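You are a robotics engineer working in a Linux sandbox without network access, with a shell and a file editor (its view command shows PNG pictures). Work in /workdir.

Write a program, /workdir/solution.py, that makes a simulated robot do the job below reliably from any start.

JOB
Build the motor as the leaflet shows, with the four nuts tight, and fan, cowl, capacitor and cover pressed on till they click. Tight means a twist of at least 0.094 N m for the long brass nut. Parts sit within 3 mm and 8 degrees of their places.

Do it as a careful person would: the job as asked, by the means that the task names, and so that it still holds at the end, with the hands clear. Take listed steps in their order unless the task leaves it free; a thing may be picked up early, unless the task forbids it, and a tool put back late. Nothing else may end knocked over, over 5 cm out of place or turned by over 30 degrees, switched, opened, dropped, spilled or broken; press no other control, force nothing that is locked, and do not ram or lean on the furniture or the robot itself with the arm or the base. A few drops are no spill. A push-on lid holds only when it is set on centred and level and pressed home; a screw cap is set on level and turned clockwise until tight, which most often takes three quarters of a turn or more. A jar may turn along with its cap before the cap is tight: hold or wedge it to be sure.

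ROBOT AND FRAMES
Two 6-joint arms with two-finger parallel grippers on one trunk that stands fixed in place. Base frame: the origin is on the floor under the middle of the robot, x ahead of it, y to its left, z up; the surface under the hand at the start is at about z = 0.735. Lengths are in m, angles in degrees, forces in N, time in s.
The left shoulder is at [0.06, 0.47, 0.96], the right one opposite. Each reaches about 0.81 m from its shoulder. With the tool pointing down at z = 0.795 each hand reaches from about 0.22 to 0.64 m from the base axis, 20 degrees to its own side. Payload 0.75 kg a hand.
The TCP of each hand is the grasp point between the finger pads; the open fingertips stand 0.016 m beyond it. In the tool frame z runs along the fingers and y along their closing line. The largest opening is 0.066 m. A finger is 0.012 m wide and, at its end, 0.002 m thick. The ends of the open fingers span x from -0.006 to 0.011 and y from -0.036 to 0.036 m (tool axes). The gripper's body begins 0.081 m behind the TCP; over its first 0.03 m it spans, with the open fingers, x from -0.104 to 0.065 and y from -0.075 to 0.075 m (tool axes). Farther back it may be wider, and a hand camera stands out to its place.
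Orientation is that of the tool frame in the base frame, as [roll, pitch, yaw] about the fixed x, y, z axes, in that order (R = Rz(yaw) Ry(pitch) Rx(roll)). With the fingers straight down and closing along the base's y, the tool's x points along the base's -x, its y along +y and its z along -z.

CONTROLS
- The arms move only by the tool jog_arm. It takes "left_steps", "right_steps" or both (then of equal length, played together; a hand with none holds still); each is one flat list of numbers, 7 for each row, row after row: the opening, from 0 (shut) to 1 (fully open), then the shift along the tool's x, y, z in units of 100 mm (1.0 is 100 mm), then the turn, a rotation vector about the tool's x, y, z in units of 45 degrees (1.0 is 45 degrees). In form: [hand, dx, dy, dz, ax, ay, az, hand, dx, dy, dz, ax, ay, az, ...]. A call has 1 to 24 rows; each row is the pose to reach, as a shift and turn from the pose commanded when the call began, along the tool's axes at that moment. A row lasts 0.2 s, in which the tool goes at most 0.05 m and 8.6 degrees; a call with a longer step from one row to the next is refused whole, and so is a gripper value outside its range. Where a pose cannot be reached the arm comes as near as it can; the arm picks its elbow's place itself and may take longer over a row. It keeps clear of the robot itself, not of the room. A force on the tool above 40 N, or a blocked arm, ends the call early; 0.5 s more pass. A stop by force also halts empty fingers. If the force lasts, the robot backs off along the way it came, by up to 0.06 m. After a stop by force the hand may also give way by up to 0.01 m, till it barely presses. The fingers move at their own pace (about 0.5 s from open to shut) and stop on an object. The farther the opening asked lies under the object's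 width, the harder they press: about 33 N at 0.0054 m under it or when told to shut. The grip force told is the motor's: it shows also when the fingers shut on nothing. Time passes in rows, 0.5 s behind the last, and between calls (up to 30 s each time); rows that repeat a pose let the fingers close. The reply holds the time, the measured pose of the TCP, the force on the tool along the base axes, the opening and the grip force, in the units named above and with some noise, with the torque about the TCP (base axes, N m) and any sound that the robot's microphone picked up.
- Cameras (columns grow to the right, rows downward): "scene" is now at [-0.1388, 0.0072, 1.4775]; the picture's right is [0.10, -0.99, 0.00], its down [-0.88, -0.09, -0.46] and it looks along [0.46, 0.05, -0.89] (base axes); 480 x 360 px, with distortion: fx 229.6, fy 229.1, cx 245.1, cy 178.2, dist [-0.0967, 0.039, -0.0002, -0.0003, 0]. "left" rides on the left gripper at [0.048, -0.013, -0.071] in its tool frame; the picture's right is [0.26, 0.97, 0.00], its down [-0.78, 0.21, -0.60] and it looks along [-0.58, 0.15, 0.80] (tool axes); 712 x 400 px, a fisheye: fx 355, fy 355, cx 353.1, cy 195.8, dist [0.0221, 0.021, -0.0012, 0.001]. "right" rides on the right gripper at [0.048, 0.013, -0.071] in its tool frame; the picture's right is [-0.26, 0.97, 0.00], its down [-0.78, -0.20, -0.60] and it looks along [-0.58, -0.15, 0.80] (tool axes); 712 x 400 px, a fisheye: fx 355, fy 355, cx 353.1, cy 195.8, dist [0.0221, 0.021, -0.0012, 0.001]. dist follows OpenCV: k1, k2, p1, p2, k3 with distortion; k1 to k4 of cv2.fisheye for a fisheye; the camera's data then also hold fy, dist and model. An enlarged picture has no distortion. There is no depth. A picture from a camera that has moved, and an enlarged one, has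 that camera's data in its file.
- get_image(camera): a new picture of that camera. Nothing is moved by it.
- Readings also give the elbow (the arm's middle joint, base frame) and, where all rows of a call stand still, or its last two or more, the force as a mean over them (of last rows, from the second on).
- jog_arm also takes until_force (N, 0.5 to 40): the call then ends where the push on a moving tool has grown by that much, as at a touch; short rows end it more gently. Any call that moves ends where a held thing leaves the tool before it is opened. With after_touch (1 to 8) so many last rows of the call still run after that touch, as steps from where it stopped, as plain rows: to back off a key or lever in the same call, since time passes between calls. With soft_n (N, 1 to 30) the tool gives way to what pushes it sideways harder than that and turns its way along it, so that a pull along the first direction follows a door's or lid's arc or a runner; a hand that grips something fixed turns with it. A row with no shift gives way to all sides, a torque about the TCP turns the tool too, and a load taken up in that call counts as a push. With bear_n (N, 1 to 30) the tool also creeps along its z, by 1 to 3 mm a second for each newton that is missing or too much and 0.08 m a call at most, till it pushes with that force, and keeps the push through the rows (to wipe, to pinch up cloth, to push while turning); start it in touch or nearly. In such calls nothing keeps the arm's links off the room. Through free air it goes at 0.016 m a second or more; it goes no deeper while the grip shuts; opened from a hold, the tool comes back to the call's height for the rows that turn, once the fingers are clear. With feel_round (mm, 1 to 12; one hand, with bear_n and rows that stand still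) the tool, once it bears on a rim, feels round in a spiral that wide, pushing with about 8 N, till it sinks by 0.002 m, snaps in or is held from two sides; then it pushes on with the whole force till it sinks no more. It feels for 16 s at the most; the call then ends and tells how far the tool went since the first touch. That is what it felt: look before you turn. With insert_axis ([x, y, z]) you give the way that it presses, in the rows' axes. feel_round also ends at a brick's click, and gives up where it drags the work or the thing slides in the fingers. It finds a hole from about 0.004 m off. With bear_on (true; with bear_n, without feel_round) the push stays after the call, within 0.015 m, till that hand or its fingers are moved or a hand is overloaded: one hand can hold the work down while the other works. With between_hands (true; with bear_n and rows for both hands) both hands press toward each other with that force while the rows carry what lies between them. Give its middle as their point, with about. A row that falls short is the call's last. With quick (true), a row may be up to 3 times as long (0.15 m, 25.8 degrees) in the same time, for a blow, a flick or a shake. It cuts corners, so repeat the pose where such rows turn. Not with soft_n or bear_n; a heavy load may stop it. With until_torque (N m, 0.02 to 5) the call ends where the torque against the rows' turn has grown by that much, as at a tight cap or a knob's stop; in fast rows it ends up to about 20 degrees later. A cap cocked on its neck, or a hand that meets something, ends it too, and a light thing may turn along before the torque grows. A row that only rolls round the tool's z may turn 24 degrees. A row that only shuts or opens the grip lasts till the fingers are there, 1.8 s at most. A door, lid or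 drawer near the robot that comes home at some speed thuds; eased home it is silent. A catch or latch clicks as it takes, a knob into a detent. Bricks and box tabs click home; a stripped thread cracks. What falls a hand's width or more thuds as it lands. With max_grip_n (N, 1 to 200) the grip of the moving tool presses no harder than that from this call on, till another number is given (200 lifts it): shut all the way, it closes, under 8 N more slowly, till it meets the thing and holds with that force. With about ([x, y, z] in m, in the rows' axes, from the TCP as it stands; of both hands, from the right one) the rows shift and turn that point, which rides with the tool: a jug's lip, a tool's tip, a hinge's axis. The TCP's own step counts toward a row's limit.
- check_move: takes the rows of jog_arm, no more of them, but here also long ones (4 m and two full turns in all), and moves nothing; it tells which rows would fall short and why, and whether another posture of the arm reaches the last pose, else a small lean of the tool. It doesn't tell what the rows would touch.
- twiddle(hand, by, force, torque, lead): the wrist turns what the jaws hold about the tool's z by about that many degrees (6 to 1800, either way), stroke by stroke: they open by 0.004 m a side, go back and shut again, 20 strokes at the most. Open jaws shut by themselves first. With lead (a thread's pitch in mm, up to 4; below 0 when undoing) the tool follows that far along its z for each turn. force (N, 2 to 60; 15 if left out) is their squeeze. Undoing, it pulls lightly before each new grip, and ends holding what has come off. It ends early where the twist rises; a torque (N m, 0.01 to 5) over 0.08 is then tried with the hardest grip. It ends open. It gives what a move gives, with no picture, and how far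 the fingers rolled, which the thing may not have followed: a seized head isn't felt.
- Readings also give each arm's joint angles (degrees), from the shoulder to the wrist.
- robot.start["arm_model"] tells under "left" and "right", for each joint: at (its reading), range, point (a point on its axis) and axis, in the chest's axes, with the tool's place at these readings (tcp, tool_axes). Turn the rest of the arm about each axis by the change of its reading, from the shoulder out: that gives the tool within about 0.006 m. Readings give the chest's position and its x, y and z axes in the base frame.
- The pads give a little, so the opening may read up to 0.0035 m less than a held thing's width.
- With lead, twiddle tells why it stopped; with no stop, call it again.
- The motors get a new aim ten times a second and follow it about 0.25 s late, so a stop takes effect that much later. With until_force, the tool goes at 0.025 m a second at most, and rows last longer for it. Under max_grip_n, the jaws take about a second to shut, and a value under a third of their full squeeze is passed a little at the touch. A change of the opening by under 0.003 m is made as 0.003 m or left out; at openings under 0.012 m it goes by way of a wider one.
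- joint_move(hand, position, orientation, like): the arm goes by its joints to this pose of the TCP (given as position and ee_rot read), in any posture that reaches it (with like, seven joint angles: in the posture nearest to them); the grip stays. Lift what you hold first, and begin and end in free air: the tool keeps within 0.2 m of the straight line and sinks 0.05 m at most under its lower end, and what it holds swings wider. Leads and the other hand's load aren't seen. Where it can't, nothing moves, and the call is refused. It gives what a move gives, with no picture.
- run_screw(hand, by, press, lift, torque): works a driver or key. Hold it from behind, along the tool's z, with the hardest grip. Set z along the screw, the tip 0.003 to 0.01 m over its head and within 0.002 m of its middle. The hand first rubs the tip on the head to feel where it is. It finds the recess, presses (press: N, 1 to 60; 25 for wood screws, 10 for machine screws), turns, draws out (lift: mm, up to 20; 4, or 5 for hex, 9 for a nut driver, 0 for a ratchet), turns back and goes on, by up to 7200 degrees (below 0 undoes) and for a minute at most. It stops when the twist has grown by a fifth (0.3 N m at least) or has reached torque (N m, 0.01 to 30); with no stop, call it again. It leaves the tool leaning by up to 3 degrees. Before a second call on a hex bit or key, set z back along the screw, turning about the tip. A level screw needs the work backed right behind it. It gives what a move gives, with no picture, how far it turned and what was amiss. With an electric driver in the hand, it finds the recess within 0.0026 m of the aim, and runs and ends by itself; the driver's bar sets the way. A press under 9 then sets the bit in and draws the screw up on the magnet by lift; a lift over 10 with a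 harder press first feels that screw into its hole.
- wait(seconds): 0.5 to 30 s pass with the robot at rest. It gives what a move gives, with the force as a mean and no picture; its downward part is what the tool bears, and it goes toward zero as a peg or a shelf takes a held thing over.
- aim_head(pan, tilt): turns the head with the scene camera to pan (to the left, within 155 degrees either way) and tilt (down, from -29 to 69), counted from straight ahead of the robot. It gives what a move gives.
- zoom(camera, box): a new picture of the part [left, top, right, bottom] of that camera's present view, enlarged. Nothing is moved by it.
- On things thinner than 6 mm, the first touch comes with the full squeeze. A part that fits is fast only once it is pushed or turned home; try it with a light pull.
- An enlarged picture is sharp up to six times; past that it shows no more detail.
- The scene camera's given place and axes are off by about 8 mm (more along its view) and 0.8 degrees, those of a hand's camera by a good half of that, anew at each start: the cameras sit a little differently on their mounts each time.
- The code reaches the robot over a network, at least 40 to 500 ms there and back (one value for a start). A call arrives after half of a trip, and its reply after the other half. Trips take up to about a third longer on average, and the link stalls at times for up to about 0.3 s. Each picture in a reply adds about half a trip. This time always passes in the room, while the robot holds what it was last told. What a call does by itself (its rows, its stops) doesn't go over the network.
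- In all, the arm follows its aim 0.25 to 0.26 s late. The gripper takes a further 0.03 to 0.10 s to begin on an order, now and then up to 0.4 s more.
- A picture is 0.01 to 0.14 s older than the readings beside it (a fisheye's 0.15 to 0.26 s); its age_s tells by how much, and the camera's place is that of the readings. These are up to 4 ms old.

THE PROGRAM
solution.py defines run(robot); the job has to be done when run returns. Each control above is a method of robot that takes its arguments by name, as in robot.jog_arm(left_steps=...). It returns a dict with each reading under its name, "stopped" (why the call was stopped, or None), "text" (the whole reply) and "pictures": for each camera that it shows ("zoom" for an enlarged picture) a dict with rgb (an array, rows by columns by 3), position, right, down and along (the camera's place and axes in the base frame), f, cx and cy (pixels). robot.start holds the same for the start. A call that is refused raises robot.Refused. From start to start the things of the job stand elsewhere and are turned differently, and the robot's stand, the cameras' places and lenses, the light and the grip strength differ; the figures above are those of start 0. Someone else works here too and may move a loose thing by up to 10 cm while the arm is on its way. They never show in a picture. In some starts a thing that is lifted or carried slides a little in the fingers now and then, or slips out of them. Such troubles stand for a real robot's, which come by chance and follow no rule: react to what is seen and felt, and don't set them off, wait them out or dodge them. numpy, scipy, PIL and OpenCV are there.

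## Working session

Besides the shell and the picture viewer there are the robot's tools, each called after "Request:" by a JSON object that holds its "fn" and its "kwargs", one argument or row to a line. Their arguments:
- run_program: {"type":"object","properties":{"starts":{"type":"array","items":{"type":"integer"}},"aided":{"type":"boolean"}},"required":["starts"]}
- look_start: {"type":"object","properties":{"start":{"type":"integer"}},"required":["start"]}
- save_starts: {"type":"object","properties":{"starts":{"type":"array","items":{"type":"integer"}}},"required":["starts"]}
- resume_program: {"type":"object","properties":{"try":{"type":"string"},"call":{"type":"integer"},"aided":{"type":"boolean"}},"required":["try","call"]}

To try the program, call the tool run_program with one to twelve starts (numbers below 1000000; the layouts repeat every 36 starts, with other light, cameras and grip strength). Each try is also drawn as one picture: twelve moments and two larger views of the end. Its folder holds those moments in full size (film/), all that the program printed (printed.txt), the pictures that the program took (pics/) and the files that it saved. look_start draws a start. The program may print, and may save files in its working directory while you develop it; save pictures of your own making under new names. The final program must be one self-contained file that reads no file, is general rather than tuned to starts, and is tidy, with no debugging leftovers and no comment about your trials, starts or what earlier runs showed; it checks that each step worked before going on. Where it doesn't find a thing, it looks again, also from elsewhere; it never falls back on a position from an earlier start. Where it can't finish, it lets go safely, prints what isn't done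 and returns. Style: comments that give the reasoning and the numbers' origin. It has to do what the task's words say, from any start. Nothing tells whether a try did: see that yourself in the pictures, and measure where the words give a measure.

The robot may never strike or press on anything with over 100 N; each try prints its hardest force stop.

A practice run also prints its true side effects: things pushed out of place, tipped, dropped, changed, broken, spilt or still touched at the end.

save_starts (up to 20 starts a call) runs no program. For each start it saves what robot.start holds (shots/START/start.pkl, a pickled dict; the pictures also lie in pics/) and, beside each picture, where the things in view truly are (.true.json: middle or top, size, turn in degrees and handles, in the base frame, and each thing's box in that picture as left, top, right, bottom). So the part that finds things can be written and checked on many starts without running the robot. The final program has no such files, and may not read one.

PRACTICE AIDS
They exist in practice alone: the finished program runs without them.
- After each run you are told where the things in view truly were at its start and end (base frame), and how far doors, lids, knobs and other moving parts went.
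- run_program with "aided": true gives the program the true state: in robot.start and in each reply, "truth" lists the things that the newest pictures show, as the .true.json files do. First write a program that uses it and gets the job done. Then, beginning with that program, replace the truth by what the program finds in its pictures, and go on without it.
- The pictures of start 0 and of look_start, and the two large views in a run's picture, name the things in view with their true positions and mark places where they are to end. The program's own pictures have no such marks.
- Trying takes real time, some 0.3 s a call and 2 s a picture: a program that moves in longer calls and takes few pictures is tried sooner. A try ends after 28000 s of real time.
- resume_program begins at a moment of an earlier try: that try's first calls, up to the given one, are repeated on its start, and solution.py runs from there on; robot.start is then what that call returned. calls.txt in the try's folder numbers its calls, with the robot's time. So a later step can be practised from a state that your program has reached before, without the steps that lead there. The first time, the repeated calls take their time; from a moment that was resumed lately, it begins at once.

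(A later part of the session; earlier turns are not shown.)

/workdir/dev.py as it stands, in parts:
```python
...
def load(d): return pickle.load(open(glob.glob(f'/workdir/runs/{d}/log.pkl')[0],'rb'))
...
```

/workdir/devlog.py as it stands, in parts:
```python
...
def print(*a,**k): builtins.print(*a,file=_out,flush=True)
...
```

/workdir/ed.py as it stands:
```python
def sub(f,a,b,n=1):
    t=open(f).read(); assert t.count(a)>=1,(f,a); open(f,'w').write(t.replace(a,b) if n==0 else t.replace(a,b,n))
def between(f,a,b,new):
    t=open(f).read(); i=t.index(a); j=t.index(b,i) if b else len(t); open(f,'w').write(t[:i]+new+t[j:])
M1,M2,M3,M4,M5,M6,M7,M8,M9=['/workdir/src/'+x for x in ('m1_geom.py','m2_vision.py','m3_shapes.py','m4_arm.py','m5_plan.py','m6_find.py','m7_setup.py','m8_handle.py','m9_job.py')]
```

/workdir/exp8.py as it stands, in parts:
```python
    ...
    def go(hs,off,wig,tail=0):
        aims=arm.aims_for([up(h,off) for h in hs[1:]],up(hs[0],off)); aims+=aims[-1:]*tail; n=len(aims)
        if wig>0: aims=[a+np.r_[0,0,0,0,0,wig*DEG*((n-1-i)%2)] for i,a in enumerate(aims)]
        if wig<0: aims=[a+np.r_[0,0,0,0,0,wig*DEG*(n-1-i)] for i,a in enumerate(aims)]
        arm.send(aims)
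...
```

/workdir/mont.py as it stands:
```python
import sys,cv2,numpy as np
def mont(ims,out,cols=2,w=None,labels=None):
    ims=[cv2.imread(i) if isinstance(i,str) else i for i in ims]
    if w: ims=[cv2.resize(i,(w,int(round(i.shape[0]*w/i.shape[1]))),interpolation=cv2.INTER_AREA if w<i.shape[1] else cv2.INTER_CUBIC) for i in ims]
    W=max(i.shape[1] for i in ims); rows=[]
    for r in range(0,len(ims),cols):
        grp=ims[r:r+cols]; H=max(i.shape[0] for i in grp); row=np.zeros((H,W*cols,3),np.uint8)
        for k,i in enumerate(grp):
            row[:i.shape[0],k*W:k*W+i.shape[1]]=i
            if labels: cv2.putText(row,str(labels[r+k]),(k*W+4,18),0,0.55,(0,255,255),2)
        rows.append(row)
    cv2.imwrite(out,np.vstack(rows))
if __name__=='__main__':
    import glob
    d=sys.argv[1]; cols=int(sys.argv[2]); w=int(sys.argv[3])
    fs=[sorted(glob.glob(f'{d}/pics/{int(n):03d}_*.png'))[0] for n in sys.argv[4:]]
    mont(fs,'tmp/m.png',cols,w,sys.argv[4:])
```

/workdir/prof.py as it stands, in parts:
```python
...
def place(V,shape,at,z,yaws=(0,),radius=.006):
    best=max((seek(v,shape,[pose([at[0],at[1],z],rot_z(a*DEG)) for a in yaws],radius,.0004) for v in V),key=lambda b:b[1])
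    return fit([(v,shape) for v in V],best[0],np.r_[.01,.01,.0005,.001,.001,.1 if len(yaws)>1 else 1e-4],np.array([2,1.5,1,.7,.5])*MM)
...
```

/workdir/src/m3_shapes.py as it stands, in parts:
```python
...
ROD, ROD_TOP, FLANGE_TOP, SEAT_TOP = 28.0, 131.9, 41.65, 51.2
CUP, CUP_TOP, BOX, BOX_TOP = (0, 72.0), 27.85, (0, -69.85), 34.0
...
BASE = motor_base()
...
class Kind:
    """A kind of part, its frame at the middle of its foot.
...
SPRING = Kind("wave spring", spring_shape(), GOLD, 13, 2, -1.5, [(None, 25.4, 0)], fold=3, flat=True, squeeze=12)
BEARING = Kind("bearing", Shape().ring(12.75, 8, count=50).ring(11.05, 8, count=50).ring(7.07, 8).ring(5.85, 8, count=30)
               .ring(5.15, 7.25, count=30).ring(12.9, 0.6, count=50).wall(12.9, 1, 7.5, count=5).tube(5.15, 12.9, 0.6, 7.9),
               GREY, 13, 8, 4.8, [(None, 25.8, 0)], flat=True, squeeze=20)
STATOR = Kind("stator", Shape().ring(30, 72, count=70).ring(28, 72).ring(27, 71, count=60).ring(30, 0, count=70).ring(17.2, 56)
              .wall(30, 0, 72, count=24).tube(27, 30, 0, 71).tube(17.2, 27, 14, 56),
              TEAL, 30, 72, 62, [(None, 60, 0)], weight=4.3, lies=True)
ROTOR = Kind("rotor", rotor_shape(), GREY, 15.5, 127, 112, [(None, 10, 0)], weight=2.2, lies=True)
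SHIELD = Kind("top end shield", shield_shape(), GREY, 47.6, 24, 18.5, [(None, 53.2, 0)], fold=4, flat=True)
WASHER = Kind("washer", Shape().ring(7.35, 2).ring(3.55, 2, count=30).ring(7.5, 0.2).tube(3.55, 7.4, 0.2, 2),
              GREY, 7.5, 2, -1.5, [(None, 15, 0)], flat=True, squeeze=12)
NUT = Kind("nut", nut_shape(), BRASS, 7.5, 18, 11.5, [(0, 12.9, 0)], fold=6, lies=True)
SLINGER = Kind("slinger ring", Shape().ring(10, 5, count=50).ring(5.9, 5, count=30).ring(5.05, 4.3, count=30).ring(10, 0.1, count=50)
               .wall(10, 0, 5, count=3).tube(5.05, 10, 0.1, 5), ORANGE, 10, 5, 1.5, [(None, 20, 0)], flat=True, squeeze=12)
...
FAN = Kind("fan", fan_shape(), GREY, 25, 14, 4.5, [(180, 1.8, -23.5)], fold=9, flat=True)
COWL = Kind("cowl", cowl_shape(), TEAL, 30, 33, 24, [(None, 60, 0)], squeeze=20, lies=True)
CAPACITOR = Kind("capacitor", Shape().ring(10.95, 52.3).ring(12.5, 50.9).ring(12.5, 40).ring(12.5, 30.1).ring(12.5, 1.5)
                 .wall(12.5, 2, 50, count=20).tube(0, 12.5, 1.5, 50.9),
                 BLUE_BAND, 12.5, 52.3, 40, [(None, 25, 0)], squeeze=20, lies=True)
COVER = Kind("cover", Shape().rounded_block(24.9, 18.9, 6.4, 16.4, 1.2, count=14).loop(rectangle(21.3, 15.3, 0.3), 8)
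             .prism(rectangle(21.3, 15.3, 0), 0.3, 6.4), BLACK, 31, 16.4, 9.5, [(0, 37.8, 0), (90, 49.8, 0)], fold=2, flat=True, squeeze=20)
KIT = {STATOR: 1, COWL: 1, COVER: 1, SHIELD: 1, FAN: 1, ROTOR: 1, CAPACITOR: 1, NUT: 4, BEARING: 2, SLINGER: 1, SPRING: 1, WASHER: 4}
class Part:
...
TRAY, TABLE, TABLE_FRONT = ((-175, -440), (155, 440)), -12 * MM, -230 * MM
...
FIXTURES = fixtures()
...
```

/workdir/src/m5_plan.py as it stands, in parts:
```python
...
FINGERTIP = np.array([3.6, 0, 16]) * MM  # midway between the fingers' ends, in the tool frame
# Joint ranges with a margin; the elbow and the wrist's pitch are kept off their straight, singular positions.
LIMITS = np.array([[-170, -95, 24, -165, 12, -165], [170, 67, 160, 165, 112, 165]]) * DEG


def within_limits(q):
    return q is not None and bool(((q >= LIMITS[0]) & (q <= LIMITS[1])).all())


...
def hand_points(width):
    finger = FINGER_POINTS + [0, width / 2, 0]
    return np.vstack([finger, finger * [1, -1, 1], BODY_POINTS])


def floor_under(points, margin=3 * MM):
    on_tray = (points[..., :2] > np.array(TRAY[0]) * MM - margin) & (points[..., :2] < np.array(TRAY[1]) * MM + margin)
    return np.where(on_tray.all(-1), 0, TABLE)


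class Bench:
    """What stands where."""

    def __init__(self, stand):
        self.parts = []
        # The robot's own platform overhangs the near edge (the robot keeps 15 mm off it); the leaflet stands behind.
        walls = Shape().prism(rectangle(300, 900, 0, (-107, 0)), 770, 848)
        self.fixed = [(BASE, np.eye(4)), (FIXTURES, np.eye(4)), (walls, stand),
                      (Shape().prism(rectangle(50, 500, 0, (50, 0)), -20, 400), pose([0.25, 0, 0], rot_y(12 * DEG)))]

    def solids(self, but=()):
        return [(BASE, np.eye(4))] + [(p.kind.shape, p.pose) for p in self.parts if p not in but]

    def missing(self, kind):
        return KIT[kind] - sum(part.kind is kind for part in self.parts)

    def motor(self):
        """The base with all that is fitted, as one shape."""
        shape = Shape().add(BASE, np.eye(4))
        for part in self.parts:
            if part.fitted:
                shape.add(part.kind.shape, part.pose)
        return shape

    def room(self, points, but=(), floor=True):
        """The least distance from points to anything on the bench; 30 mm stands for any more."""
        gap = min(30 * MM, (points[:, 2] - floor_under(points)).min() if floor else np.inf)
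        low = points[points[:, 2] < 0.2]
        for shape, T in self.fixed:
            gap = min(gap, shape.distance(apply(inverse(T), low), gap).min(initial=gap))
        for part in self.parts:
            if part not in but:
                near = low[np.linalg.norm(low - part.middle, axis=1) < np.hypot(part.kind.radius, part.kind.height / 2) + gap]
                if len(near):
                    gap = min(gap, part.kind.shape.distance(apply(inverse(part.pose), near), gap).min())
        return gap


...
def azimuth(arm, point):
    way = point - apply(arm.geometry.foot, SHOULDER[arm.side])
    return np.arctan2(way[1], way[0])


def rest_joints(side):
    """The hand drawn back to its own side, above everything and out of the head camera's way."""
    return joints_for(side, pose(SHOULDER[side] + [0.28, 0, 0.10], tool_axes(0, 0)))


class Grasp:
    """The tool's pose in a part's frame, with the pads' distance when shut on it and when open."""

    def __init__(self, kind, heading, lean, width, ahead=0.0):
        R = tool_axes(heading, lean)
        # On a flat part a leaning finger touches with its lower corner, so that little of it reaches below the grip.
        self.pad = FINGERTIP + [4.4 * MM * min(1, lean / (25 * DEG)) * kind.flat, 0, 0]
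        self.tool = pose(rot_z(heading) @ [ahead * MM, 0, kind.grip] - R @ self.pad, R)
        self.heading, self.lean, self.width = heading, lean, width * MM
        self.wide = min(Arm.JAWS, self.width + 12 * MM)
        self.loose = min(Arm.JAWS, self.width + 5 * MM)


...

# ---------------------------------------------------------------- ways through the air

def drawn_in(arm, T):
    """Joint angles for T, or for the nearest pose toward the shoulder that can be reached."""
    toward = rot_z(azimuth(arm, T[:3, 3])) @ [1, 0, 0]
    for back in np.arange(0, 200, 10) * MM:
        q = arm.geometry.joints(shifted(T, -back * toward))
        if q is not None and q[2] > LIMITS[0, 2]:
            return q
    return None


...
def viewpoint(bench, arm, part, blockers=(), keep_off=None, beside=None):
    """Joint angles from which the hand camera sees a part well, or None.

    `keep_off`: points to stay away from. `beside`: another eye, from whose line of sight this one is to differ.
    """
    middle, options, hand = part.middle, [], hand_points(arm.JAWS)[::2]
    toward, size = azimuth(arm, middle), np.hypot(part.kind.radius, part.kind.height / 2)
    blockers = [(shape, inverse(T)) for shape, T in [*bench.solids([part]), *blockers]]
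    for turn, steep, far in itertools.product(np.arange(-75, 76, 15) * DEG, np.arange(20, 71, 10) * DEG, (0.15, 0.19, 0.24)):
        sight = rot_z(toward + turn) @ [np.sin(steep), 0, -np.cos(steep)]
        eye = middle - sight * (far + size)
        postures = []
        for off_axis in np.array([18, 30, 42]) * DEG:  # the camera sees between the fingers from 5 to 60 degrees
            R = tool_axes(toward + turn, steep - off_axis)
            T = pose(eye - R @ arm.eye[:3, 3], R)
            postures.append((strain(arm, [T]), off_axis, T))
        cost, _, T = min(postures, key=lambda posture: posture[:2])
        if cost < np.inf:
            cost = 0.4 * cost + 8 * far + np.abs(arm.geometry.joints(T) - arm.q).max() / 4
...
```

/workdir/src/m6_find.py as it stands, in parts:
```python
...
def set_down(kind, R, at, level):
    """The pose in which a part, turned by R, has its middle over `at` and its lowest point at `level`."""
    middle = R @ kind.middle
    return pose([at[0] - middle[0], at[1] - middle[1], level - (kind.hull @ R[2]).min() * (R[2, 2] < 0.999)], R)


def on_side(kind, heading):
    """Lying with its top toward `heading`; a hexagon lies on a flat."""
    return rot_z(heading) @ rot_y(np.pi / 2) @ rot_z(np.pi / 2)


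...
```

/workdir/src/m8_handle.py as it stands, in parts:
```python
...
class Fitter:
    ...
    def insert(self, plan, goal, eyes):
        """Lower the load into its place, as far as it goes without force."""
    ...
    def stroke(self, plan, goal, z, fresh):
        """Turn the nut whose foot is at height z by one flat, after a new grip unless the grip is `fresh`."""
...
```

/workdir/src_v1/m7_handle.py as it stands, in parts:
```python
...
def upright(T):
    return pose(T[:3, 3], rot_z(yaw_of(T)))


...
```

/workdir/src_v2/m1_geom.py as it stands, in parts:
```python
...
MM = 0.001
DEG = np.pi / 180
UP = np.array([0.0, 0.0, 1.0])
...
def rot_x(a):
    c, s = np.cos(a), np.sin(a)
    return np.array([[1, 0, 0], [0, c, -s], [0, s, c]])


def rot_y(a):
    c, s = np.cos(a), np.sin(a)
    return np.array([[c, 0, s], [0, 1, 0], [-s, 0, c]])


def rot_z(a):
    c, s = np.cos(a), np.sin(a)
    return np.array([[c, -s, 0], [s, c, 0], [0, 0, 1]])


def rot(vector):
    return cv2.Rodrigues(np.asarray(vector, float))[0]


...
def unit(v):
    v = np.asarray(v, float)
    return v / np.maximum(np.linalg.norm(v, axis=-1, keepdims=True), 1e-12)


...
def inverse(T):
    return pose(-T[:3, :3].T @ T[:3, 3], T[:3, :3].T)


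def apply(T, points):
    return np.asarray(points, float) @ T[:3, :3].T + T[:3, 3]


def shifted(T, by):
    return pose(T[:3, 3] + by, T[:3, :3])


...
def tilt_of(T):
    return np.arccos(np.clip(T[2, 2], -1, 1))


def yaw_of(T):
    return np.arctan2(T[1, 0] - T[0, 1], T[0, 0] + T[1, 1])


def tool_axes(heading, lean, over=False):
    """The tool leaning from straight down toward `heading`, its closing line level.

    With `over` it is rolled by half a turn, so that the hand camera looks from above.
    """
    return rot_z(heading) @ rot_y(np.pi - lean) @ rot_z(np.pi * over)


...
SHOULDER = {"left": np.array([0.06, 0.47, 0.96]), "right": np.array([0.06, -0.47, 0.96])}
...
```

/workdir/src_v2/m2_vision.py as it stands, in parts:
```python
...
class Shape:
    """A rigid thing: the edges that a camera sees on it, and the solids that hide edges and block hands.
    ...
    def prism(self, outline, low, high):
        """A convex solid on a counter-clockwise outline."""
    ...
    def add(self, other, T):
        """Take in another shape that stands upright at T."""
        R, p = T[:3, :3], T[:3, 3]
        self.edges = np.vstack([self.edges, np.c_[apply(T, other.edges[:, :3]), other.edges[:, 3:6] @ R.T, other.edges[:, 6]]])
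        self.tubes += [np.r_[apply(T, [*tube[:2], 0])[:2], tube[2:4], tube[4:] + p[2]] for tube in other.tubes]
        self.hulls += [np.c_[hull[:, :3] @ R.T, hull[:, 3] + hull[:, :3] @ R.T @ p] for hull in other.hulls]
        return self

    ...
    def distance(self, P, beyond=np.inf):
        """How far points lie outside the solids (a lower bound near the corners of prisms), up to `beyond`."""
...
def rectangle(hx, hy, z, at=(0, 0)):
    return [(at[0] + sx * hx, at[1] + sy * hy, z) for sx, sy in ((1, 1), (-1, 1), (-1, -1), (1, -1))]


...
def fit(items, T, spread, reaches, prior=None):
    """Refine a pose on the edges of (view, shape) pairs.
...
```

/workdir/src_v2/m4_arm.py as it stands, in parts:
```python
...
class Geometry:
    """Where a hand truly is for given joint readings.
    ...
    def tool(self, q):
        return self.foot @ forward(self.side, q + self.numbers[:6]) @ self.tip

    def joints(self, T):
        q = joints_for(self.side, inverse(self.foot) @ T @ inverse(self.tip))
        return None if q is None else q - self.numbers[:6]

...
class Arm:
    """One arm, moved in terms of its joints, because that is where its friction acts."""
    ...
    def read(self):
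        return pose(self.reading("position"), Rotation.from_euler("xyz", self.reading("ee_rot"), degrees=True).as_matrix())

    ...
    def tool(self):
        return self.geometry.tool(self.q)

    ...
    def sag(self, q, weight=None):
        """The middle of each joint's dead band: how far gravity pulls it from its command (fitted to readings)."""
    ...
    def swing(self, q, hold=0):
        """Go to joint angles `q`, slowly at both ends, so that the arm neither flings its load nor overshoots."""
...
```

```bash
cd /workdir; rm -rf src_v3; cp -r src src_v3; cat > tmp/e1.py <<'E'
import sys; sys.path.insert(0,'/workdir')
from ed import *
sub(M5,'''LIMITS = np.array([[-170, -95, 24, -165, 12, -165], [170, 67, 160, 165, 112, 165]]) * DEG


def within_limits(q):
    return q is not None and bool(((q >= LIMITS[0]) & (q <= LIMITS[1])).all())
''','''LIMITS = np.array([[-170, -95, 32, -165, 12, -165], [170, 67, 160, 165, 112, 165]]) * DEG


def within_limits(q):
    # With the hand rolled over, its housing meets the forearm some 32 degrees sooner.
    return q is not None and (q >= LIMITS[0]).all() and (q <= LIMITS[1]).all() and q[4] <= LIMITS[1, 4] + 32 * DEG * np.cos(q[5])
''')
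between(M5,'class Bench:','    def missing(','''class Bench:
    """What stands where."""

    def __init__(self, stand):
        self.parts = []
        self.base = np.eye(4)  # the motor base's pose; it creeps on the tray while it is worked on
        self.ceiling = TABLE  # during a search, anything may stand anywhere up to this height
        # The robot's own platform overhangs the near edge (the robot keeps 15 mm off it); the leaflet stands behind.
        self.fixed = [(BASE, self.base), (FIXTURES, np.eye(4)), (Shape().prism(rectangle(300, 900, 0, (-107, 0)), 770, 848), stand),
                      (Shape().prism(rectangle(50, 500, 0, (50, 0)), -20, 400), pose([0.25, 0, 0], rot_y(12 * DEG)))]

    def solids(self, but=()):
        return [(BASE, self.base)] + [(p.kind.shape, p.pose) for p in self.parts if p not in but]

    def loose(self, kind=None):
        return [p for p in self.parts if not p.fitted and kind in (None, p.kind)]

''')
between(M5,'    def motor(','        low = points[','''    def motor(self, but=()):
        """The base with all that is fitted, as one shape in the bench frame."""
        shape = Shape().add(BASE, self.base)
        for part in self.parts:
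            if part.fitted and part not in but:
                shape.add(part.kind.shape, part.pose)
        return shape

    def shift_motor(self, X):
        self.base[:] = X @ self.base
        for part in self.parts:
            if part.fitted:
                part.pose = X @ part.pose

    def room(self, points, but=(), floor=True):
        """The least distance from points to anything on the bench; 30 mm stands for any more."""
        gap = min(30 * MM, (points[:, 2] - np.maximum(floor_under(points), self.ceiling)).min() if floor else np.inf)
''')
sub(M5,'''< np.hypot(part.kind.radius, part.kind.height / 2) + gap]''','''< part.kind.size + gap]''')
between(M5,'class Grasp:','# ---------------------------------------------------------------- ways through the air','''def lies(T):
    return tilt_of(T) > 60 * DEG


class Grasp:
    """The tool's pose in a part's frame, with the pads' distance when shut on it and when open."""

    def __init__(self, kind, heading, lean, width, ahead, height):
        R = tool_axes(heading, lean)
        # On a flat part a leaning finger touches with its lower corner, so that little of it reaches below the
        # grip. Square to a round part's axis, the fingertips have to pass its widest place.
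        self.pad = FINGERTIP + ([4.4 * MM * min(1, lean / (25 * DEG)), 0, 0] if kind.flat
                                else [0, 0, -4 * MM * np.clip((abs(np.sin(lean)) - 0.75) / 0.2, 0, 1)])
        self.tool = pose(rot_z(heading) @ [ahead * MM, 0, height] - R @ self.pad, R)
        self.heading, self.lean, self.width, self.height = heading, lean, width * MM, height
        self.wide = min(Arm.JAWS, self.width + (6 if kind is FAN else 12) * MM)
        self.loose = min(Arm.JAWS, self.width + 5 * MM)


def grasps(kind, T):
    """The grasps that come at a part at T from above."""
    holds, height, leans = kind.holds, kind.grip, range(0, 61 if tilt_of(T) < 5 * DEG else 91, 5)
    if lies(T):
        # Held at its middle it does not swing. A nut lies on a flat, so it is taken across the corners.
        holds = [(30, 14.9, 0)] if kind is NUT else holds
        height, leans = kind.grip if kind is ROTOR else kind.height / 2, range(-150, 151, 10)
    elif T[2, 3] < 4 * MM:
        height = max(height, 0.4 * MM)  # off its holder, a thin ring cannot be reached under
    for (heading, width, ahead), lean in itertools.product(holds, leans):
        for turn in np.arange(0, 360, 7.5 if heading is None else 360 / kind.fold) + (heading or 0):
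            up = T[2, :3] @ tool_axes(turn * DEG, lean * DEG)
            if up[2] < -0.45 and abs(up[1]) < (0.15 if lies(T) else 0.45):
                yield Grasp(kind, turn * DEG, lean * DEG, width, ahead, height)


def backed(T, by):
    return shifted(T, -by * T[:3, 2])


def strain(arm, poses):
    """How awkward the postures for these tool poses are; infinite if one cannot be reached."""
    worst = 0.0
    for T in poses:
        q = arm.geometry.joints(T)
        if not within_limits(q):
            return np.inf
        # A nearly straight elbow or wrist, or a much rolled forearm, makes the hand follow its command badly.
        worst = max(worst, max(0, 52 * DEG - q[2]) / (11 * DEG) + max(0, 30 * DEG - q[4]) / (12 * DEG)
                    + (q[3] / (70 * DEG)) ** 2 + (q[5] / (160 * DEG)) ** 2)
    return worst


def can_lift(arm, q, weight):
    """The shoulder's motor is at its limit when gravity pulls the joint 2.5 degrees from its command."""
    return q is not None and (not weight or arm.sag(q, weight)[1] < 2.45 * DEG)


def crowding(gap, enough, least):
    return np.inf if gap < least else 6 * max(0, 1 - gap / enough) ** 2


LOOK_FROM = 45 * MM  # how far the open hand stands back from a part to look at it


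def pick_crowding(bench, part, T, grasp):
    """What it costs in room to take a part with the tool at T."""
    hand = hand_points(grasp.wide)
    at_grasp = apply(T, hand)
    # The finger's points lie 2 mm outside its true corners, so on flat parts they may seem to touch the floor.
    if (at_grasp[:, 2] - floor_under(at_grasp)).min() < (-2 if part.kind.flat else 0.5) * MM:
        return np.inf
    if part.kind.shape.distance(apply(grasp.tool, hand)).min() < 1.5 * MM:
        return np.inf
    return max(crowding(bench.room(apply(X, hand), [part], floor=False), 10 * MM, 2.5 * MM)
               for X in (T, backed(T, LOOK_FROM / 2), backed(T, LOOK_FROM), shifted(T, 20 * MM * UP)))


def way_out(bench, arm, part, T, grasp):
    """The shortest level shift after which a part taken with the tool at T can be raised, or None.

    A heavy part far out has to be drawn nearer first, and one beside the robot's platform away from it.
    """
    points = np.vstack([hand_points(grasp.width)[::2], apply(inverse(grasp.tool), part.kind.hull)])

    def clear(shifts):
        return all(bench.room(apply(shifted(T, shift), points), [part], floor=False) > 2 * MM for shift in shifts)

    for far in np.arange(0, 201, 20) * MM:
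        for turn in np.array([180, 160, 200, 135, 225, 90, 270, 45, 315, 0] if far else [0]) * DEG:
            shift = rot_z(azimuth(arm, T[:3, 3]) + turn) @ [far, 0, 0]
            q = arm.geometry.joints(shifted(T, shift + 25 * MM * UP))
            if (within_limits(q) and can_lift(arm, q, part.kind.weight)
                    and clear(shift * gone / far + 15 * MM * UP for gone in np.arange(20 * MM, far + MM, 10 * MM))
                    and clear(shift + height * MM * UP for height in (40, 70, 100))):
                return shift
    return None


def place_crowding(bench, part, grasp, poses, rise):
    hand = hand_points(grasp.loose)
    gap = 30 * MM
    # The fingertips may end just above what the part sits on, so the test begins a little higher.
    for T, height in itertools.product(poses, np.linspace(3.5 * MM, rise, 2 + int(rise / (20 * MM)))):
        gap = min(gap, bench.room(apply(shifted(T, height * UP), hand), [part]))
        if gap < 1 * MM:
            break
    return crowding(gap, 5 * MM, 1 * MM)


class Goal:
    """A place for a part on `site`, with the heights (mm) of its foot: clear of everything, first able to touch,
    where it is let go, and home.

    `caught`: once below this it cannot go astray. `fold`: the symmetry of the fit, as for a Kind. `tamps`: the
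    openings (mm) with which fingertips can press on the part. `clicks`: it is a push fit. `sweep`: how far the hand
    is to turn it in one stroke.
    """

    def __init__(self, site, kind, at, clear, entry, release, home, caught=None, fold=0, tamps=(), clicks=False, sweep=0.0):
        self.site, self.kind, self.at, self.fold = site, kind, np.array(at) * MM, fold
        self.clear, self.entry, self.release, self.home = clear * MM, entry * MM, release * MM, home * MM
        self.caught = (max(entry - 2.5, release + 2) if caught is None else caught) * MM
        self.tamps, self.clicks, self.sweep = tamps, clicks, sweep
        self.part = None  # the part that has been let go here

    def pose(self, z, R=np.eye(3)):
        return self.site @ set_down(self.kind, R, self.at, z)

    def attitudes(self, grasp):
        """The ways in which the part may be turned here, each with a cost."""
        yaws = np.arange(0, 360, 360 / self.fold) * DEG if self.fold else np.arange(0, 360, 7.5) * DEG - grasp.heading
        return [(0.0, rot_z(yaw)) for yaw in yaws]

    def prospect(self, R):
        """What is still to be done for a part that is left here."""
        return 0.0


class Spot(Goal):
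    """A free place on the tray where a part is set down, to be taken up again with a better grip.

    `outlook` gives the cost of going on from a resting pose.
    """

    def __init__(self, kind, at, lying, outlook):
        super().__init__(np.eye(4), kind, at / MM, 25, 0, 0, 0)
        self.lying, self.outlook, self.known = lying, outlook, {}

    def attitudes(self, grasp):
        # Let go at up to 0.6 of the angle at which it would tip over, a part rocks back upright.
        most = min(0.6 * np.arctan(min(self.kind.radius, 30 * MM) / (self.kind.height / 2)), 30 * DEG) * (self.kind is not NUT)
        tips = [(0, np.pi / 2), (0, -np.pi / 2)] if self.lying else [(3 * share ** 2, share * most) for share in {0, 0.5, 1} if most or not share]
        hinge = unit(grasp.tool[:3, 1] * [1, 1, 0])
        return [(cost, rot_z(yaw - grasp.heading) @ rot(hinge * tip)) for cost, tip in tips for yaw in np.arange(0, 360, 15) * DEG]

    def rest(self, R):
        """The pose in which the part ends when let go in the attitude R."""
        return self.pose(0, on_side(self.kind, np.arctan2(R[1, 2], R[0, 2])) if self.lying else rot_z(yaw_of(R)))

    def prospect(self, R):
        key = round(np.arctan2(R[1, 2], R[0, 2]) / (30 * DEG)) if self.lying else 0
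        if key not in self.known:
            self.known[key] = self.outlook(self.rest(R))
        return self.known[key]


class Plan:
    """A way to move a part: it is taken from the pose `start`, drawn out by `drag` and left at `goal` turned by R."""

    def __init__(self, cost, part=None, goal=None, arm=None, grasp=None, R=None, start=None, drag=None):
        self.cost, self.part, self.goal, self.arm, self.grasp, self.R = cost, part, goal, arm, grasp, R
        self.start, self.drag = start, drag

    def __bool__(self):
        return bool(self.cost < np.inf)


def cheapest(plans):
    return min(plans, key=lambda plan: plan.cost, default=Plan(np.inf))


def plan_placing(bench, arm, part, grasp, goal):
    """The best way to leave a part at a goal, given how it is held."""
    options = []
    for cost, R in goal.attitudes(grasp):
        there = [goal.pose(goal.release, rot_z(-turn) @ R) @ grasp.tool for turn in sorted({0, goal.sweep / 2, goal.sweep})]
        above = goal.pose(goal.clear, R) @ grasp.tool
        cost += 2 * strain(arm, there + [above])
        if cost < np.inf:
            options.append((cost + 3 * (not can_lift(arm, arm.geometry.joints(above), part.kind.weight)), R, there))
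    best = Plan(np.inf)
    for cost, R, there in sorted(options, key=lambda option: option[0]):
        if cost >= best.cost:
            break
        cost += place_crowding(bench, part, grasp, there, goal.clear - goal.release)
        if cost < best.cost:
            best = cheapest([best, Plan(cost + goal.prospect(R), part, goal, arm, grasp, R)])
    return best


def plan_touch(bench, arms, goal):
    """The best way to get at the part that has been left at a goal."""
    width, ahead = goal.kind.holds[0][1:]
    plans = [plan_placing(bench, arm, goal.part, Grasp(goal.kind, (goal.kind.holds[0][0] or 0) * DEG, lean, width, ahead, goal.kind.grip), goal)
             for arm in arms for lean in np.arange(0, 61, 5) * DEG]
    return min(plans, key=lambda plan: plan.cost + (plan.grasp.lean / (30 * DEG)) ** 2 if plan else np.inf)


def plan_move(bench, arms, part, start, goal):
    """The best way to take a part from the pose `start` to a goal in one go."""
    options, placings, best = [], {}, Plan(np.inf)
    for arm, grasp in itertools.product(arms, list(grasps(part.kind, start))):
        T = start @ grasp.tool
        cost = strain(arm, (T, backed(T, LOOK_FROM), shifted(T, 20 * MM * UP)))
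        options.append((cost + (max(abs(grasp.lean) * (not lies(start)), np.pi - tilt_of(T)) / (30 * DEG)) ** 2, arm, grasp, T))
    for cost, arm, grasp, T in sorted(options, key=lambda option: option[0]):
        if cost >= best.cost:
            break
        # Grasps that differ only by a turn which the goal allows are set down alike.
        key = (arm, grasp.lean, grasp.width, round(grasp.heading / DEG, 1) % (360 / goal.fold) if goal.fold else 0)
        if key not in placings:
            placings[key] = plan_placing(bench, arm, part, grasp, goal)
        placing = placings[key]
        cost += placing.cost
        if cost < best.cost:
            cost += pick_crowding(bench, part, T, grasp)
        drag = way_out(bench, arm, part, T, grasp) if cost < best.cost else None
        if drag is not None:
            R = placing.R @ rot_z(placing.grasp.heading - grasp.heading)
            best = cheapest([best, Plan(cost + np.linalg.norm(drag) / (60 * MM), part, goal, arm, grasp, R, start, drag)])
    return best


def free_spots(bench, part, arms):
    """Places on the tray with room for a part and a leaning hand: the best near each arm, and the best for both."""
    grid = np.array([(x, y, 15) for x in range(-130, 121, 20) for y in range(-380, 381, 20)]) * MM
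    room = np.min([shape.distance(apply(inverse(T), grid), 0.2) for shape, T in bench.solids([part]) + bench.fixed[1:3]], axis=0)
    room = np.minimum(room, np.minimum(grid[:, :2] - np.array(TRAY[0]) * MM, np.array(TRAY[1]) * MM - grid[:, :2]).min(1) + 15 * MM)
    # A hand that points down is at ease about 0.42 m from its shoulder.
    unease = [((np.linalg.norm((grid - apply(arm.geometry.foot, SHOULDER[arm.side]))[:, :2], axis=1) - 0.42) / 0.1) ** 2 for arm in arms]
    tight = np.where(room > part.kind.size + 20 * MM, (np.maximum(0, part.kind.size + 70 * MM - room) / (20 * MM)) ** 2, np.inf)
    picks = {np.argmin(tight + cost) for cost in unease + [np.max(unease, axis=0)]}
    return [grid[k, :2] for k in picks if tight[k] < np.inf]


def ways_round(kind, T):
    """A lying nut may be stood on either end."""
    return [T, T @ pose([0, 0, kind.height], rot_x(np.pi))] if kind is NUT and lies(T) else [T]


def plan_via_spot(bench, arms, part, goal, plan_to):
    """The best of the plans that `plan_to` gives for free spots, counting what then remains to reach the goal."""
    kind = part.kind

    def standing(at):
        return Spot(kind, at, False, lambda T: 3 + plan_move(bench, arms, part, T, goal).cost)

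    def lying(at):
        targets = [goal] * (kind is not NUT) + [standing(at)] * (kind is not ROTOR)
        return Spot(kind, at, True, lambda T: 3 + min(plan_move(bench, arms, part, X, target).cost
                                                      for X in ways_round(kind, T) for target in targets))

    spots = free_spots(bench, part, arms)
    best = cheapest(plan_to(standing(at)) for at in spots if kind is not ROTOR)  # the rotor cannot stand on its tip
    return best if best or not kind.lies else cheapest(plan_to(lying(at)) for at in spots)


def plan_job(bench, arms, parts, goal):
    """The first move that brings one of the parts to a goal: straight there if that is easy, else by way of a free spot."""
    def plan_to(part, target):
        return cheapest(plan_move(bench, arms, part, T, target) for T in ways_round(part.kind, part.pose))

    best = cheapest(plan_to(part, goal) for part in parts if not (part.kind is NUT and lies(part.pose)))
    for part in parts:
        if best.cost > 12:
            staged = plan_via_spot(bench, arms, part, goal, lambda spot: plan_to(part, spot))
            best = cheapest([best, staged]) if not best or staged.cost < best.cost - 2 else best
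    return best


''')
sub(M5,'''    """Joint angles for T, or for the nearest pose toward the shoulder that can be reached."""''','''    """Joint angles for T, or for the nearest pose toward the shoulder to which the arm can lift its load."""''')
sub(M5,'''        if q is not None and q[2] > LIMITS[0, 2]:''','''        if can_lift(arm, q, arm.load.kind.weight if arm.load else 0) and q[2] > LIMITS[0, 2]:''')
sub(M5,'''    toward, size = azimuth(arm, middle), np.hypot(part.kind.radius, part.kind.height / 2)''','''    toward = azimuth(arm, middle)''')
sub(M5,'(far + size)','(far + part.kind.size)')
E
python3 tmp/e1.py; cat > tmp/goals.py <<'E'
def leaflet(site):
    rods = [corner[:2] for corner in rectangle(ROD, ROD, 0)]
    return [Goal(site, SPRING, (0, 0), 147, 53, 55, 41.9), Goal(site, BEARING, (0, 0), 147, 51.2, 48, 43.3, tamps=[15]),
            Goal(site, STATOR, (0, 0), 147, 46.75, 41.65, 41.65), Goal(site, ROTOR, (0, 0), 147, 59, 17.3, 17.3),
            Goal(site, BEARING, (0, 0), 172, 144, 103.3, 103.3), Goal(site, SHIELD, (0, 0), 165, 135, 103.6, 103.6, fold=4),
            *[Goal(site, WASHER, rod, 160, 131.9, 134, 119.5) for rod in rods],
            *[Goal(site, NUT, rods[k], 160, 131.9, 127.6, 121.65, sweep=60 * DEG) for k in (0,2,1,3)],
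            Goal(site, SLINGER, (0, 0), 172, 143.5, 127.4, 127.4), Goal(site, FAN, (0, 0), 172, 143.5, 138, 133.2),
            Goal(site, COWL, (0, 0), 172, 147, 121, 119.65), Goal(site, COVER, BOX, 64, 34, 33, 27.6, fold=2), Goal(site, CAPACITOR, CUP, 58, 27.85, 13, 7.8)]
E
cat > plant3.py <<'E'
from dev import *
exec(open('tmp/goals.py').read())
class FakeArm(Arm):
    q=None
    def __init__(s,side,stand): s.side=side; s.geometry=Geometry(side,stand); s.q=rest_joints(side); s.load=None
KK={k.name:k for k in KIT}
for n in map(int,sys.argv[1:]):
    M,L=pickle.load(open(f'tmp/lay{n}.pkl','rb')); b=Bench(pose(-M)); A=[FakeArm(s,pose(-M)) for s in SHOULDER]
    b.parts=[Part(KK[k],T) for k,T in L]
    if n==3:
        for p in b.parts:
            if p.kind is ROTOR: p.pose=pose([-.026,.277,0])
    out=[]; t0=time.time()
    for g in leaflet(b.base):
        k=g.kind; t1=time.time(); s=k.name[:4]
        if not b.loose(k): out.append(s+' missing'); continue
        for step in range(4):
            pl=plan_job(b,A,b.loose(k),g)
            if not pl: s+=' NONE'; pl.part=b.loose(k)[0]; break
            T=pl.goal.pose(0,pl.R)@pl.grasp.tool
            s+=f" {pl.arm.side[0]}{pl.grasp.lean/DEG:.0f}/{np.degrees(np.arctan2(-T[0,1],T[1,1])):.0f}:{pl.cost:.0f}"+(f" drag{np.linalg.norm(pl.drag)/MM:.0f}" if pl.drag.any() else '')
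            if pl.goal is g: break
            s+=(' LIE' if pl.goal.lying else ' STAND%.0f'%(tilt_of(pl.R)/DEG))+str((pl.goal.at/MM).astype(int)); pl.part.pose=pl.goal.rest(pl.R)
        if time.time()-t1>6: s+=' (%.0fs)'%(time.time()-t1)
        out.append(s); pl.part.pose=g.pose(g.home); pl.part.fitted=True
    print(n,M[:2],'%.0fs'%(time.time()-t0),' | '.join(out),flush=True)
E
(python3 plant3.py 0 2 3 4 5 6 > tmp/p1.txt 2>&1 &  python3 plant3.py 8 9 10 11 12 13 > tmp/p2.txt 2>&1; wait); cat tmp/p1.txt tmp/p2.txt
```

```text
0 [0.39 0.05] 24s wave l40/-135:6 | bear l40/-135:5 | stat l5/-83:0 | roto l10/-53:0 | bear l0/-53:0 | top  l15/-22:1 drag20 | wash r30/60:2 | wash r25/60:2 | wash r10/60:1 | wash r20/52:1 | nut l0/-15:0 | nut r15/90:0 | nut r25/90:2 | nut r25/82:2 | slin l0/-53:0 | fan r20/60:1 | cowl r25/60:1 | cove r15/90:1 | capa l5/-83:0
2 [0.49 0.05] 79s wave l35/-45:7 | bear l35/-45:7 | stat l25/-0:2 | roto l25/-45:1 | bear l20/-45:1 | top  NONE | wash l35/-38:2 | wash r40/53:3 | wash r25/53:2 | wash r35/45:3 | nut l20/-15:1 | nut l25/-15:1 | nut r45/82:4 | nut r-90/90:14 LIE[-130  -40] l50/30:11 STAND0[-130  -40] l30/-15:2 (66s) | slin l20/-45:1 | fan r30/52:2 | cowl l40/-60:3 | cove r25/90:2 | capa l20/-60:1
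3 [0.44 0.1 ] 105s wave l40/-135:5 | bear l40/-135:5 | stat l35/0:5 drag60 | roto l10/-45:0 | bear l0/-45:0 | top  l15/-22:0 | wash l5/-38:0 | wash l20/-45:2 | wash r30/60:2 | wash r40/53:3 | nut l0/-8:0 | nut l10/-15:0 | nut r20/60:6 STAND0[-130  -80] l0/-15:0 (46s) | nut NONE (41s) | slin l0/-45:0 | fan r30/52:4 | cowl r40/53:3 | cove r25/90:2 | capa l25/-67:2
4 [0.54 0.  ] 41s wave l40/-45:4 | bear l40/-45:4 | stat l50/0:11 drag60 | roto l40/-45:3 | bear l40/-45:3 | top  l40/-15:4 | wash r45/45:5 | wash r35/45:3 | wash r25/45:2 | wash r35/38:4 | nut l40/-15:4 | nut r30/75:2 | nut r40/75:5 | nut NONE (20s) | slin l35/-45:3 | fan l30/-45:1 | cowl r35/45:2 | cove r30/90:3 | capa r15/60:4 STAND0[-130    0] l20/-60:1 (8s)
5 [ 0.54 -0.05] 63s wave l40/-45:6 | bear l45/-37:5 | stat r40/0:4 | roto l50/-38:5 | bear l45/-45:4 | top  l50/-75:8 | wash r40/45:4 | wash r25/45:2 | wash r15/38:1 | wash r25/38:3 | nut r45/68:5 | nut l50/-22:9 | nut r-50/180:11 STAND0[-130   80] r30/75:2 (24s) | nut NONE (23s) | slin l45/-45:5 | fan r25/38:1 | cowl r30/38:2 | cove r20/90:1 | capa NONE
6 [0.49 0.  ] 249s wave l40/-45:5 | bear l40/-45:5 | stat NONE | roto l35/-45:2 | bear l30/-45:2 | top  l30/-67:1 | wash r35/45:3 | wash r30/52:2 | wash r15/45:1 | wash r30/45:2 | nut l30/-15:2 | nut r20/75:1 | nut r-90/60:12 LIE[-130    0] l90/45:12 LIE[-30 180] l50/15:8 STAND0[-130    0] l20/-15:1 (194s) | nut NONE (37s) | slin l30/-45:2 | fan r25/45:1 | cowl r30/45:2 | cove r15/90:1 | capa r35/75:7 STAND8[-130    0] l10/-75:0
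8 [0.44 0.  ] 24s wave l35/-45:6 | bear l40/-45:6 | stat l25/-90:2 | roto l25/-53:1 | bear l20/-53:1 | top  missing | wash r30/52:2 | wash r20/53:1 | wash r10/53:1 | wash r20/45:1 | nut l20/-15:1 | nut r10/82:0 | nut r20/82:1 | nut NONE (11s) | slin l20/-53:1 | fan l30/-53:1 | cowl r20/53:0 | cove r15/90:2 | capa l10/-75:0
9 [ 0.54 -0.05] 20s wave l45/-38:5 | bear l45/-38:5 | stat NONE | roto l50/-37:5 | bear l45/-45:4 | top  l50/-15:9 | wash r40/45:4 | wash r25/45:2 | wash r15/38:1 | wash r25/38:3 | nut r45/68:4 | nut r20/68:1 | nut r30/75:2 | nut r35/68:3 | slin l45/-45:5 | fan r30/38:1 | cowl r30/38:2 | cove r20/90:1 | capa r55/-15:14 STAND0[-130   40] l30/-45:1
10 [0.49 0.05] 50s wave l35/-45:7 | bear l35/-45:7 | stat l25/-0:2 | roto l25/-45:1 | bear l20/-45:1 | top  l20/-22:1 | wash l35/-38:2 | wash r40/53:3 | wash r25/53:2 | wash r35/45:3 | nut l20/-15:1 | nut l20/-22:2 | nut r45/83:4 | nut l45/-0:8 | slin l20/-45:1 | fan r35/52:2 | cowl r40/53:3 | cove r25/90:1 | capa NONE (35s)
11 [0.44 0.05] 77s wave l45/-128:6 | bear l45/-128:6 | stat l15/-90:1 | roto l20/-45:1 | bear l10/-45:1 | top  l20/-67:1 | wash l20/-45:2 | wash r30/60:2 | wash r20/53:1 | wash r30/52:2 | nut l10/-15:0 | nut r20/83:2 | nut r35/82:4 | nut r-110/120:12 LIE[-130  -60] r50/135:9 STAND0[-130  -60] l20/-22:1 (38s) | slin l10/-45:0 | fan r25/52:1 | cowl r30/53:1 | cove r30/60:6 STAND15[-130  -60] r15/90:1 (14s) | capa r0/60:3 STAND0[-130  -60] l5/-83:0 (11s)
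12 [ 0.49 -0.05] 24s wave l40/-45:4 | bear l40/-45:4 | stat r25/-0:2 | roto l45/-67:4 | bear l40/-53:3 | top  l40/-75:4 | wash r30/45:2 | wash r20/45:1 | wash r5/45:1 | wash r30/38:4 | nut r30/75:2 | nut r10/75:0 | nut r20/75:1 | nut r20/68:1 | slin l40/-53:3 | fan r35/45:1 | cowl r20/45:0 | cove NONE | capa r60/-8:10
13 [ 0.49 -0.05] 103s wave l40/-45:4 | bear l40/-45:4 | stat l50/-90:9 | roto l45/-67:4 | bear l40/-53:3 | top  l50/-83:6 | wash r30/45:2 | wash r20/45:1 | wash r5/45:0 | wash r20/38:4 | nut r30/75:3 | nut r5/52:1 | nut NONE (62s) | nut NONE (21s) | slin l40/-53:3 | fan r15/45:0 | cowl r20/45:0 | cove r15/90:1 | capa l30/-45:1
```

```bash
cd /workdir; cat > tmp/q4.py <<'E'
import sys; sys.path.insert(0,'/workdir')
from dev import *
for n in (0,2,3,4,5,6,8,9,10,11,12,13):
    M,L=pickle.load(open(f'tmp/lay{n}.pkl','rb')); KK={k.name:k for k in KIT}
    print(n,M[:2],' | '.join('%s %s'%(k[:4],(apply(T,KK[k].middle)/MM).round().astype(int))+(' t%.0f/%.0f'%(tilt_of(T)/DEG,np.degrees(np.arctan2(T[1,2],T[0,2]))) if tilt_of(T)>3*DEG else '') for k,T in L[8:]))
E
python3 tmp/q4.py
```

```text
0 [0.39 0.05] stat [ 24 170  36] | cowl [  52 -161   16] | cove [ -70 -184    8] | top  [-168   49   12] | fan [ 153 -257    7] | roto [ 24 259  63] | capa [ -81 -104   26] | nut [-80 185   9] | nut [  -8 -250    9] | nut [ -83 -353    9] | nut [ 102 -325    9]
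2 [0.49 0.05] stat [ 20 206  36] | cowl [166 167  14] t19/-2 | cove [ -55 -324    8] | top  [166 -21   9] t23/0 | fan [  99 -136    7] | roto [109 338  63] | nut [ -40 -250    9] | nut [-159  -68    9] | nut [132  95   9] | nut [-200 -173   -6] t90/155 | capa [-104 -112   26]
3 [0.44 0.1 ] stat [153 -83  35] | cowl [ 110 -294   16] | cove [ -48 -299    8] | top  [134  38  12] | fan [-146 -378    7] | roto [250 246   4] t89/91 | capa [  32 -145   26] | nut [ -56 -118    9] | nut [-114 -115    9] | nut [-183 -260   -3] | nut [  78 -117    9]
4 [0.54 0.  ] stat [119  74  35] | cowl [ 155 -292   16] | cove [-106 -356    8] | top  [-10 181  12] | fan [-157  -89    7] | roto [ 97 345  63] | capa [  83 -212   26] | nut [-160   97    9] | nut [  98 -176    9] | nut [-164 -368    9] | nut [  27 -214    9]
5 [ 0.54 -0.05] stat [-141  102   35] | cowl [ -52 -367   16] | cove [   0 -176    8] | top  [141 201  12] | fan [-135  -21    7] | roto [ 97 371  63] | capa [ 188 -144    0] t91/-6 | nut [ -9 118   9] | nut [ -96 -217    9] | nut [124 -43   9] | nut [-190 -227   -6] t90/157
6 [0.49 0.  ] stat [171  12  34] t22/0 | cowl [ -65 -363   16] | cove [-172 -362    8] | top  [140 180  12] | fan [  39 -262    7] | roto [138 361  63] | capa [144 -67  26] | nut [-157  -26    9] | nut [-198  -64   -6] t90/3 | nut [ 144 -219    9] | nut [ 83 -29   9]
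8 [0.44 0.  ] stat [ 32 200  36] | cowl [ 120 -153   16] | cove [ -95 -364    8] | fan [140  28   7] | roto [ 15 305  63] | capa [-138  -76   26] | nut [-163    3    9] | nut [   8 -238    9] | nut [  -5 -121    9] | nut [-183 -336   -3]
9 [ 0.54 -0.05] stat [150  96  35] | cowl [ -30 -208   16] | cove [  64 -261    8] | top  [ 24 178  12] | fan [124 -98   7] | roto [-94 354  63] | capa [142 -24  26] | nut [ -11 -141    9] | nut [ -45 -124    9] | nut [-127  -88    9] | nut [ 149 -288    9]
10 [0.49 0.05] stat [-130  -51   36] | cowl [  86 -218   16] | cove [ 145 -341    8] | top  [110 115  12] | fan [ -20 -189    7] | roto [ 61 358  63] | capa [146 -14  26] | nut [104  41   9] | nut [-87 148   9] | nut [-172 -265    9] | nut [-172   15    9]
11 [0.44 0.05] stat [ 80 170  35] | cowl [ 128 -321   16] | cove [ 96 -98   8] | top  [129  61  12] | fan [ 127 -183    7] | roto [-126  366   63] | capa [-108 -373   26] | nut [ -66 -355    9] | nut [108 -45   9] | nut [-134   44    9] | nut [-200 -376   -6] t89/27
12 [ 0.49 -0.05] stat [-164   50   36] | cowl [ 101 -272   16] | cove [135  13   8] | top  [-32 163  12] | fan [ 161 -184    4] t21/1 | roto [-55 349  63] | capa [146 -58  26] | nut [-151  119    9] | nut [ 125 -331    9] | nut [ -49 -290    9] | nut [-129 -120    9]
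13 [ 0.49 -0.05] stat [149 258  35] | cowl [  96 -175   16] | cove [ 107 -315    8] | top  [145  64  12] | fan [  18 -140    7] | roto [ 32 308  63] | capa [-148  -93   26] | nut [-185 -148   -3] | nut [-123 -324    9] | nut [-159 -301    9] | nut [ 163 -100   -3]
```

```bash
cd /workdir; cat > tmp/q5.py <<'E'
import sys; sys.path.insert(0,'/workdir')
from dev import *
import collections
exec(open('plant3.py').read().split('for n in map')[0].replace('from dev import *',''))
def scene(n,kind):
    M,L=pickle.load(open(f'tmp/lay{n}.pkl','rb')); b=Bench(pose(-M)); A=[FakeArm(s,pose(-M)) for s in SHOULDER]
    b.parts=[Part(KK[k],T) for k,T in L if not (n==3 and k=='rotor')]
    for g in leaflet(b.base):
        if g.kind is kind: break
        if b.loose(g.kind): p=b.loose(g.kind)[0]; p.pose=g.pose(g.home); p.fitted=True
    return b,A,g
for n,kind in ((12,COVER),(10,CAPACITOR),(2,SHIELD),(6,STATOR),(9,STATOR),(5,CAPACITOR)):
    b,A,g=scene(n,kind); p=b.loose(kind)[0]; C=collections.defaultdict(list)
    for arm in A:
        for gr in grasps(kind,p.pose):
            T=p.pose@gr.tool
            if strain(arm,[T])==np.inf: continue
            tag='%s%.0f/%.0f'%(arm.side[0],gr.lean/DEG,np.degrees(np.arctan2(T[1,2],T[0,2])))
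            if strain(arm,[backed(T,LOOK_FROM)])==np.inf: C['backed'].append(tag); continue
            if strain(arm,[shifted(T,20*MM*UP)])==np.inf: C['raised'].append(tag); continue
            hand=hand_points(gr.wide); at=apply(T,hand)
            if (at[:,2]-floor_under(at)).min()<(-2 if kind.flat else .5)*MM: C['floor'].append(tag); continue
            if kind.shape.distance(apply(gr.tool,hand)).min()<1.5*MM: C['self'].append(tag); continue
            if pick_crowding(b,p,T,gr)==np.inf: C['crowd'].append(tag); continue
            if way_out(b,arm,p,T,gr) is None: C['out'].append(tag); continue
            C['ok'].append(tag)
    print(n,kind.name,{k:(len(v),v[:: 1+len(v)//7]) for k,v in C.items()})
E
python3 tmp/q5.py
```

```text
12 cover {'crowd': (3, ['r50/60', 'r55/60', 'r60/60'])}
10 capacitor {'crowd': (26, ['l40/-45', 'l45/-52', 'l45/-22', 'l50/-45', 'l55/-60', 'l55/-7', 'l60/-15']), 'backed': (1, ['l50/-37'])}
2 top end shield {}
6 stator {}
9 stator {}
5 capacitor {}
```

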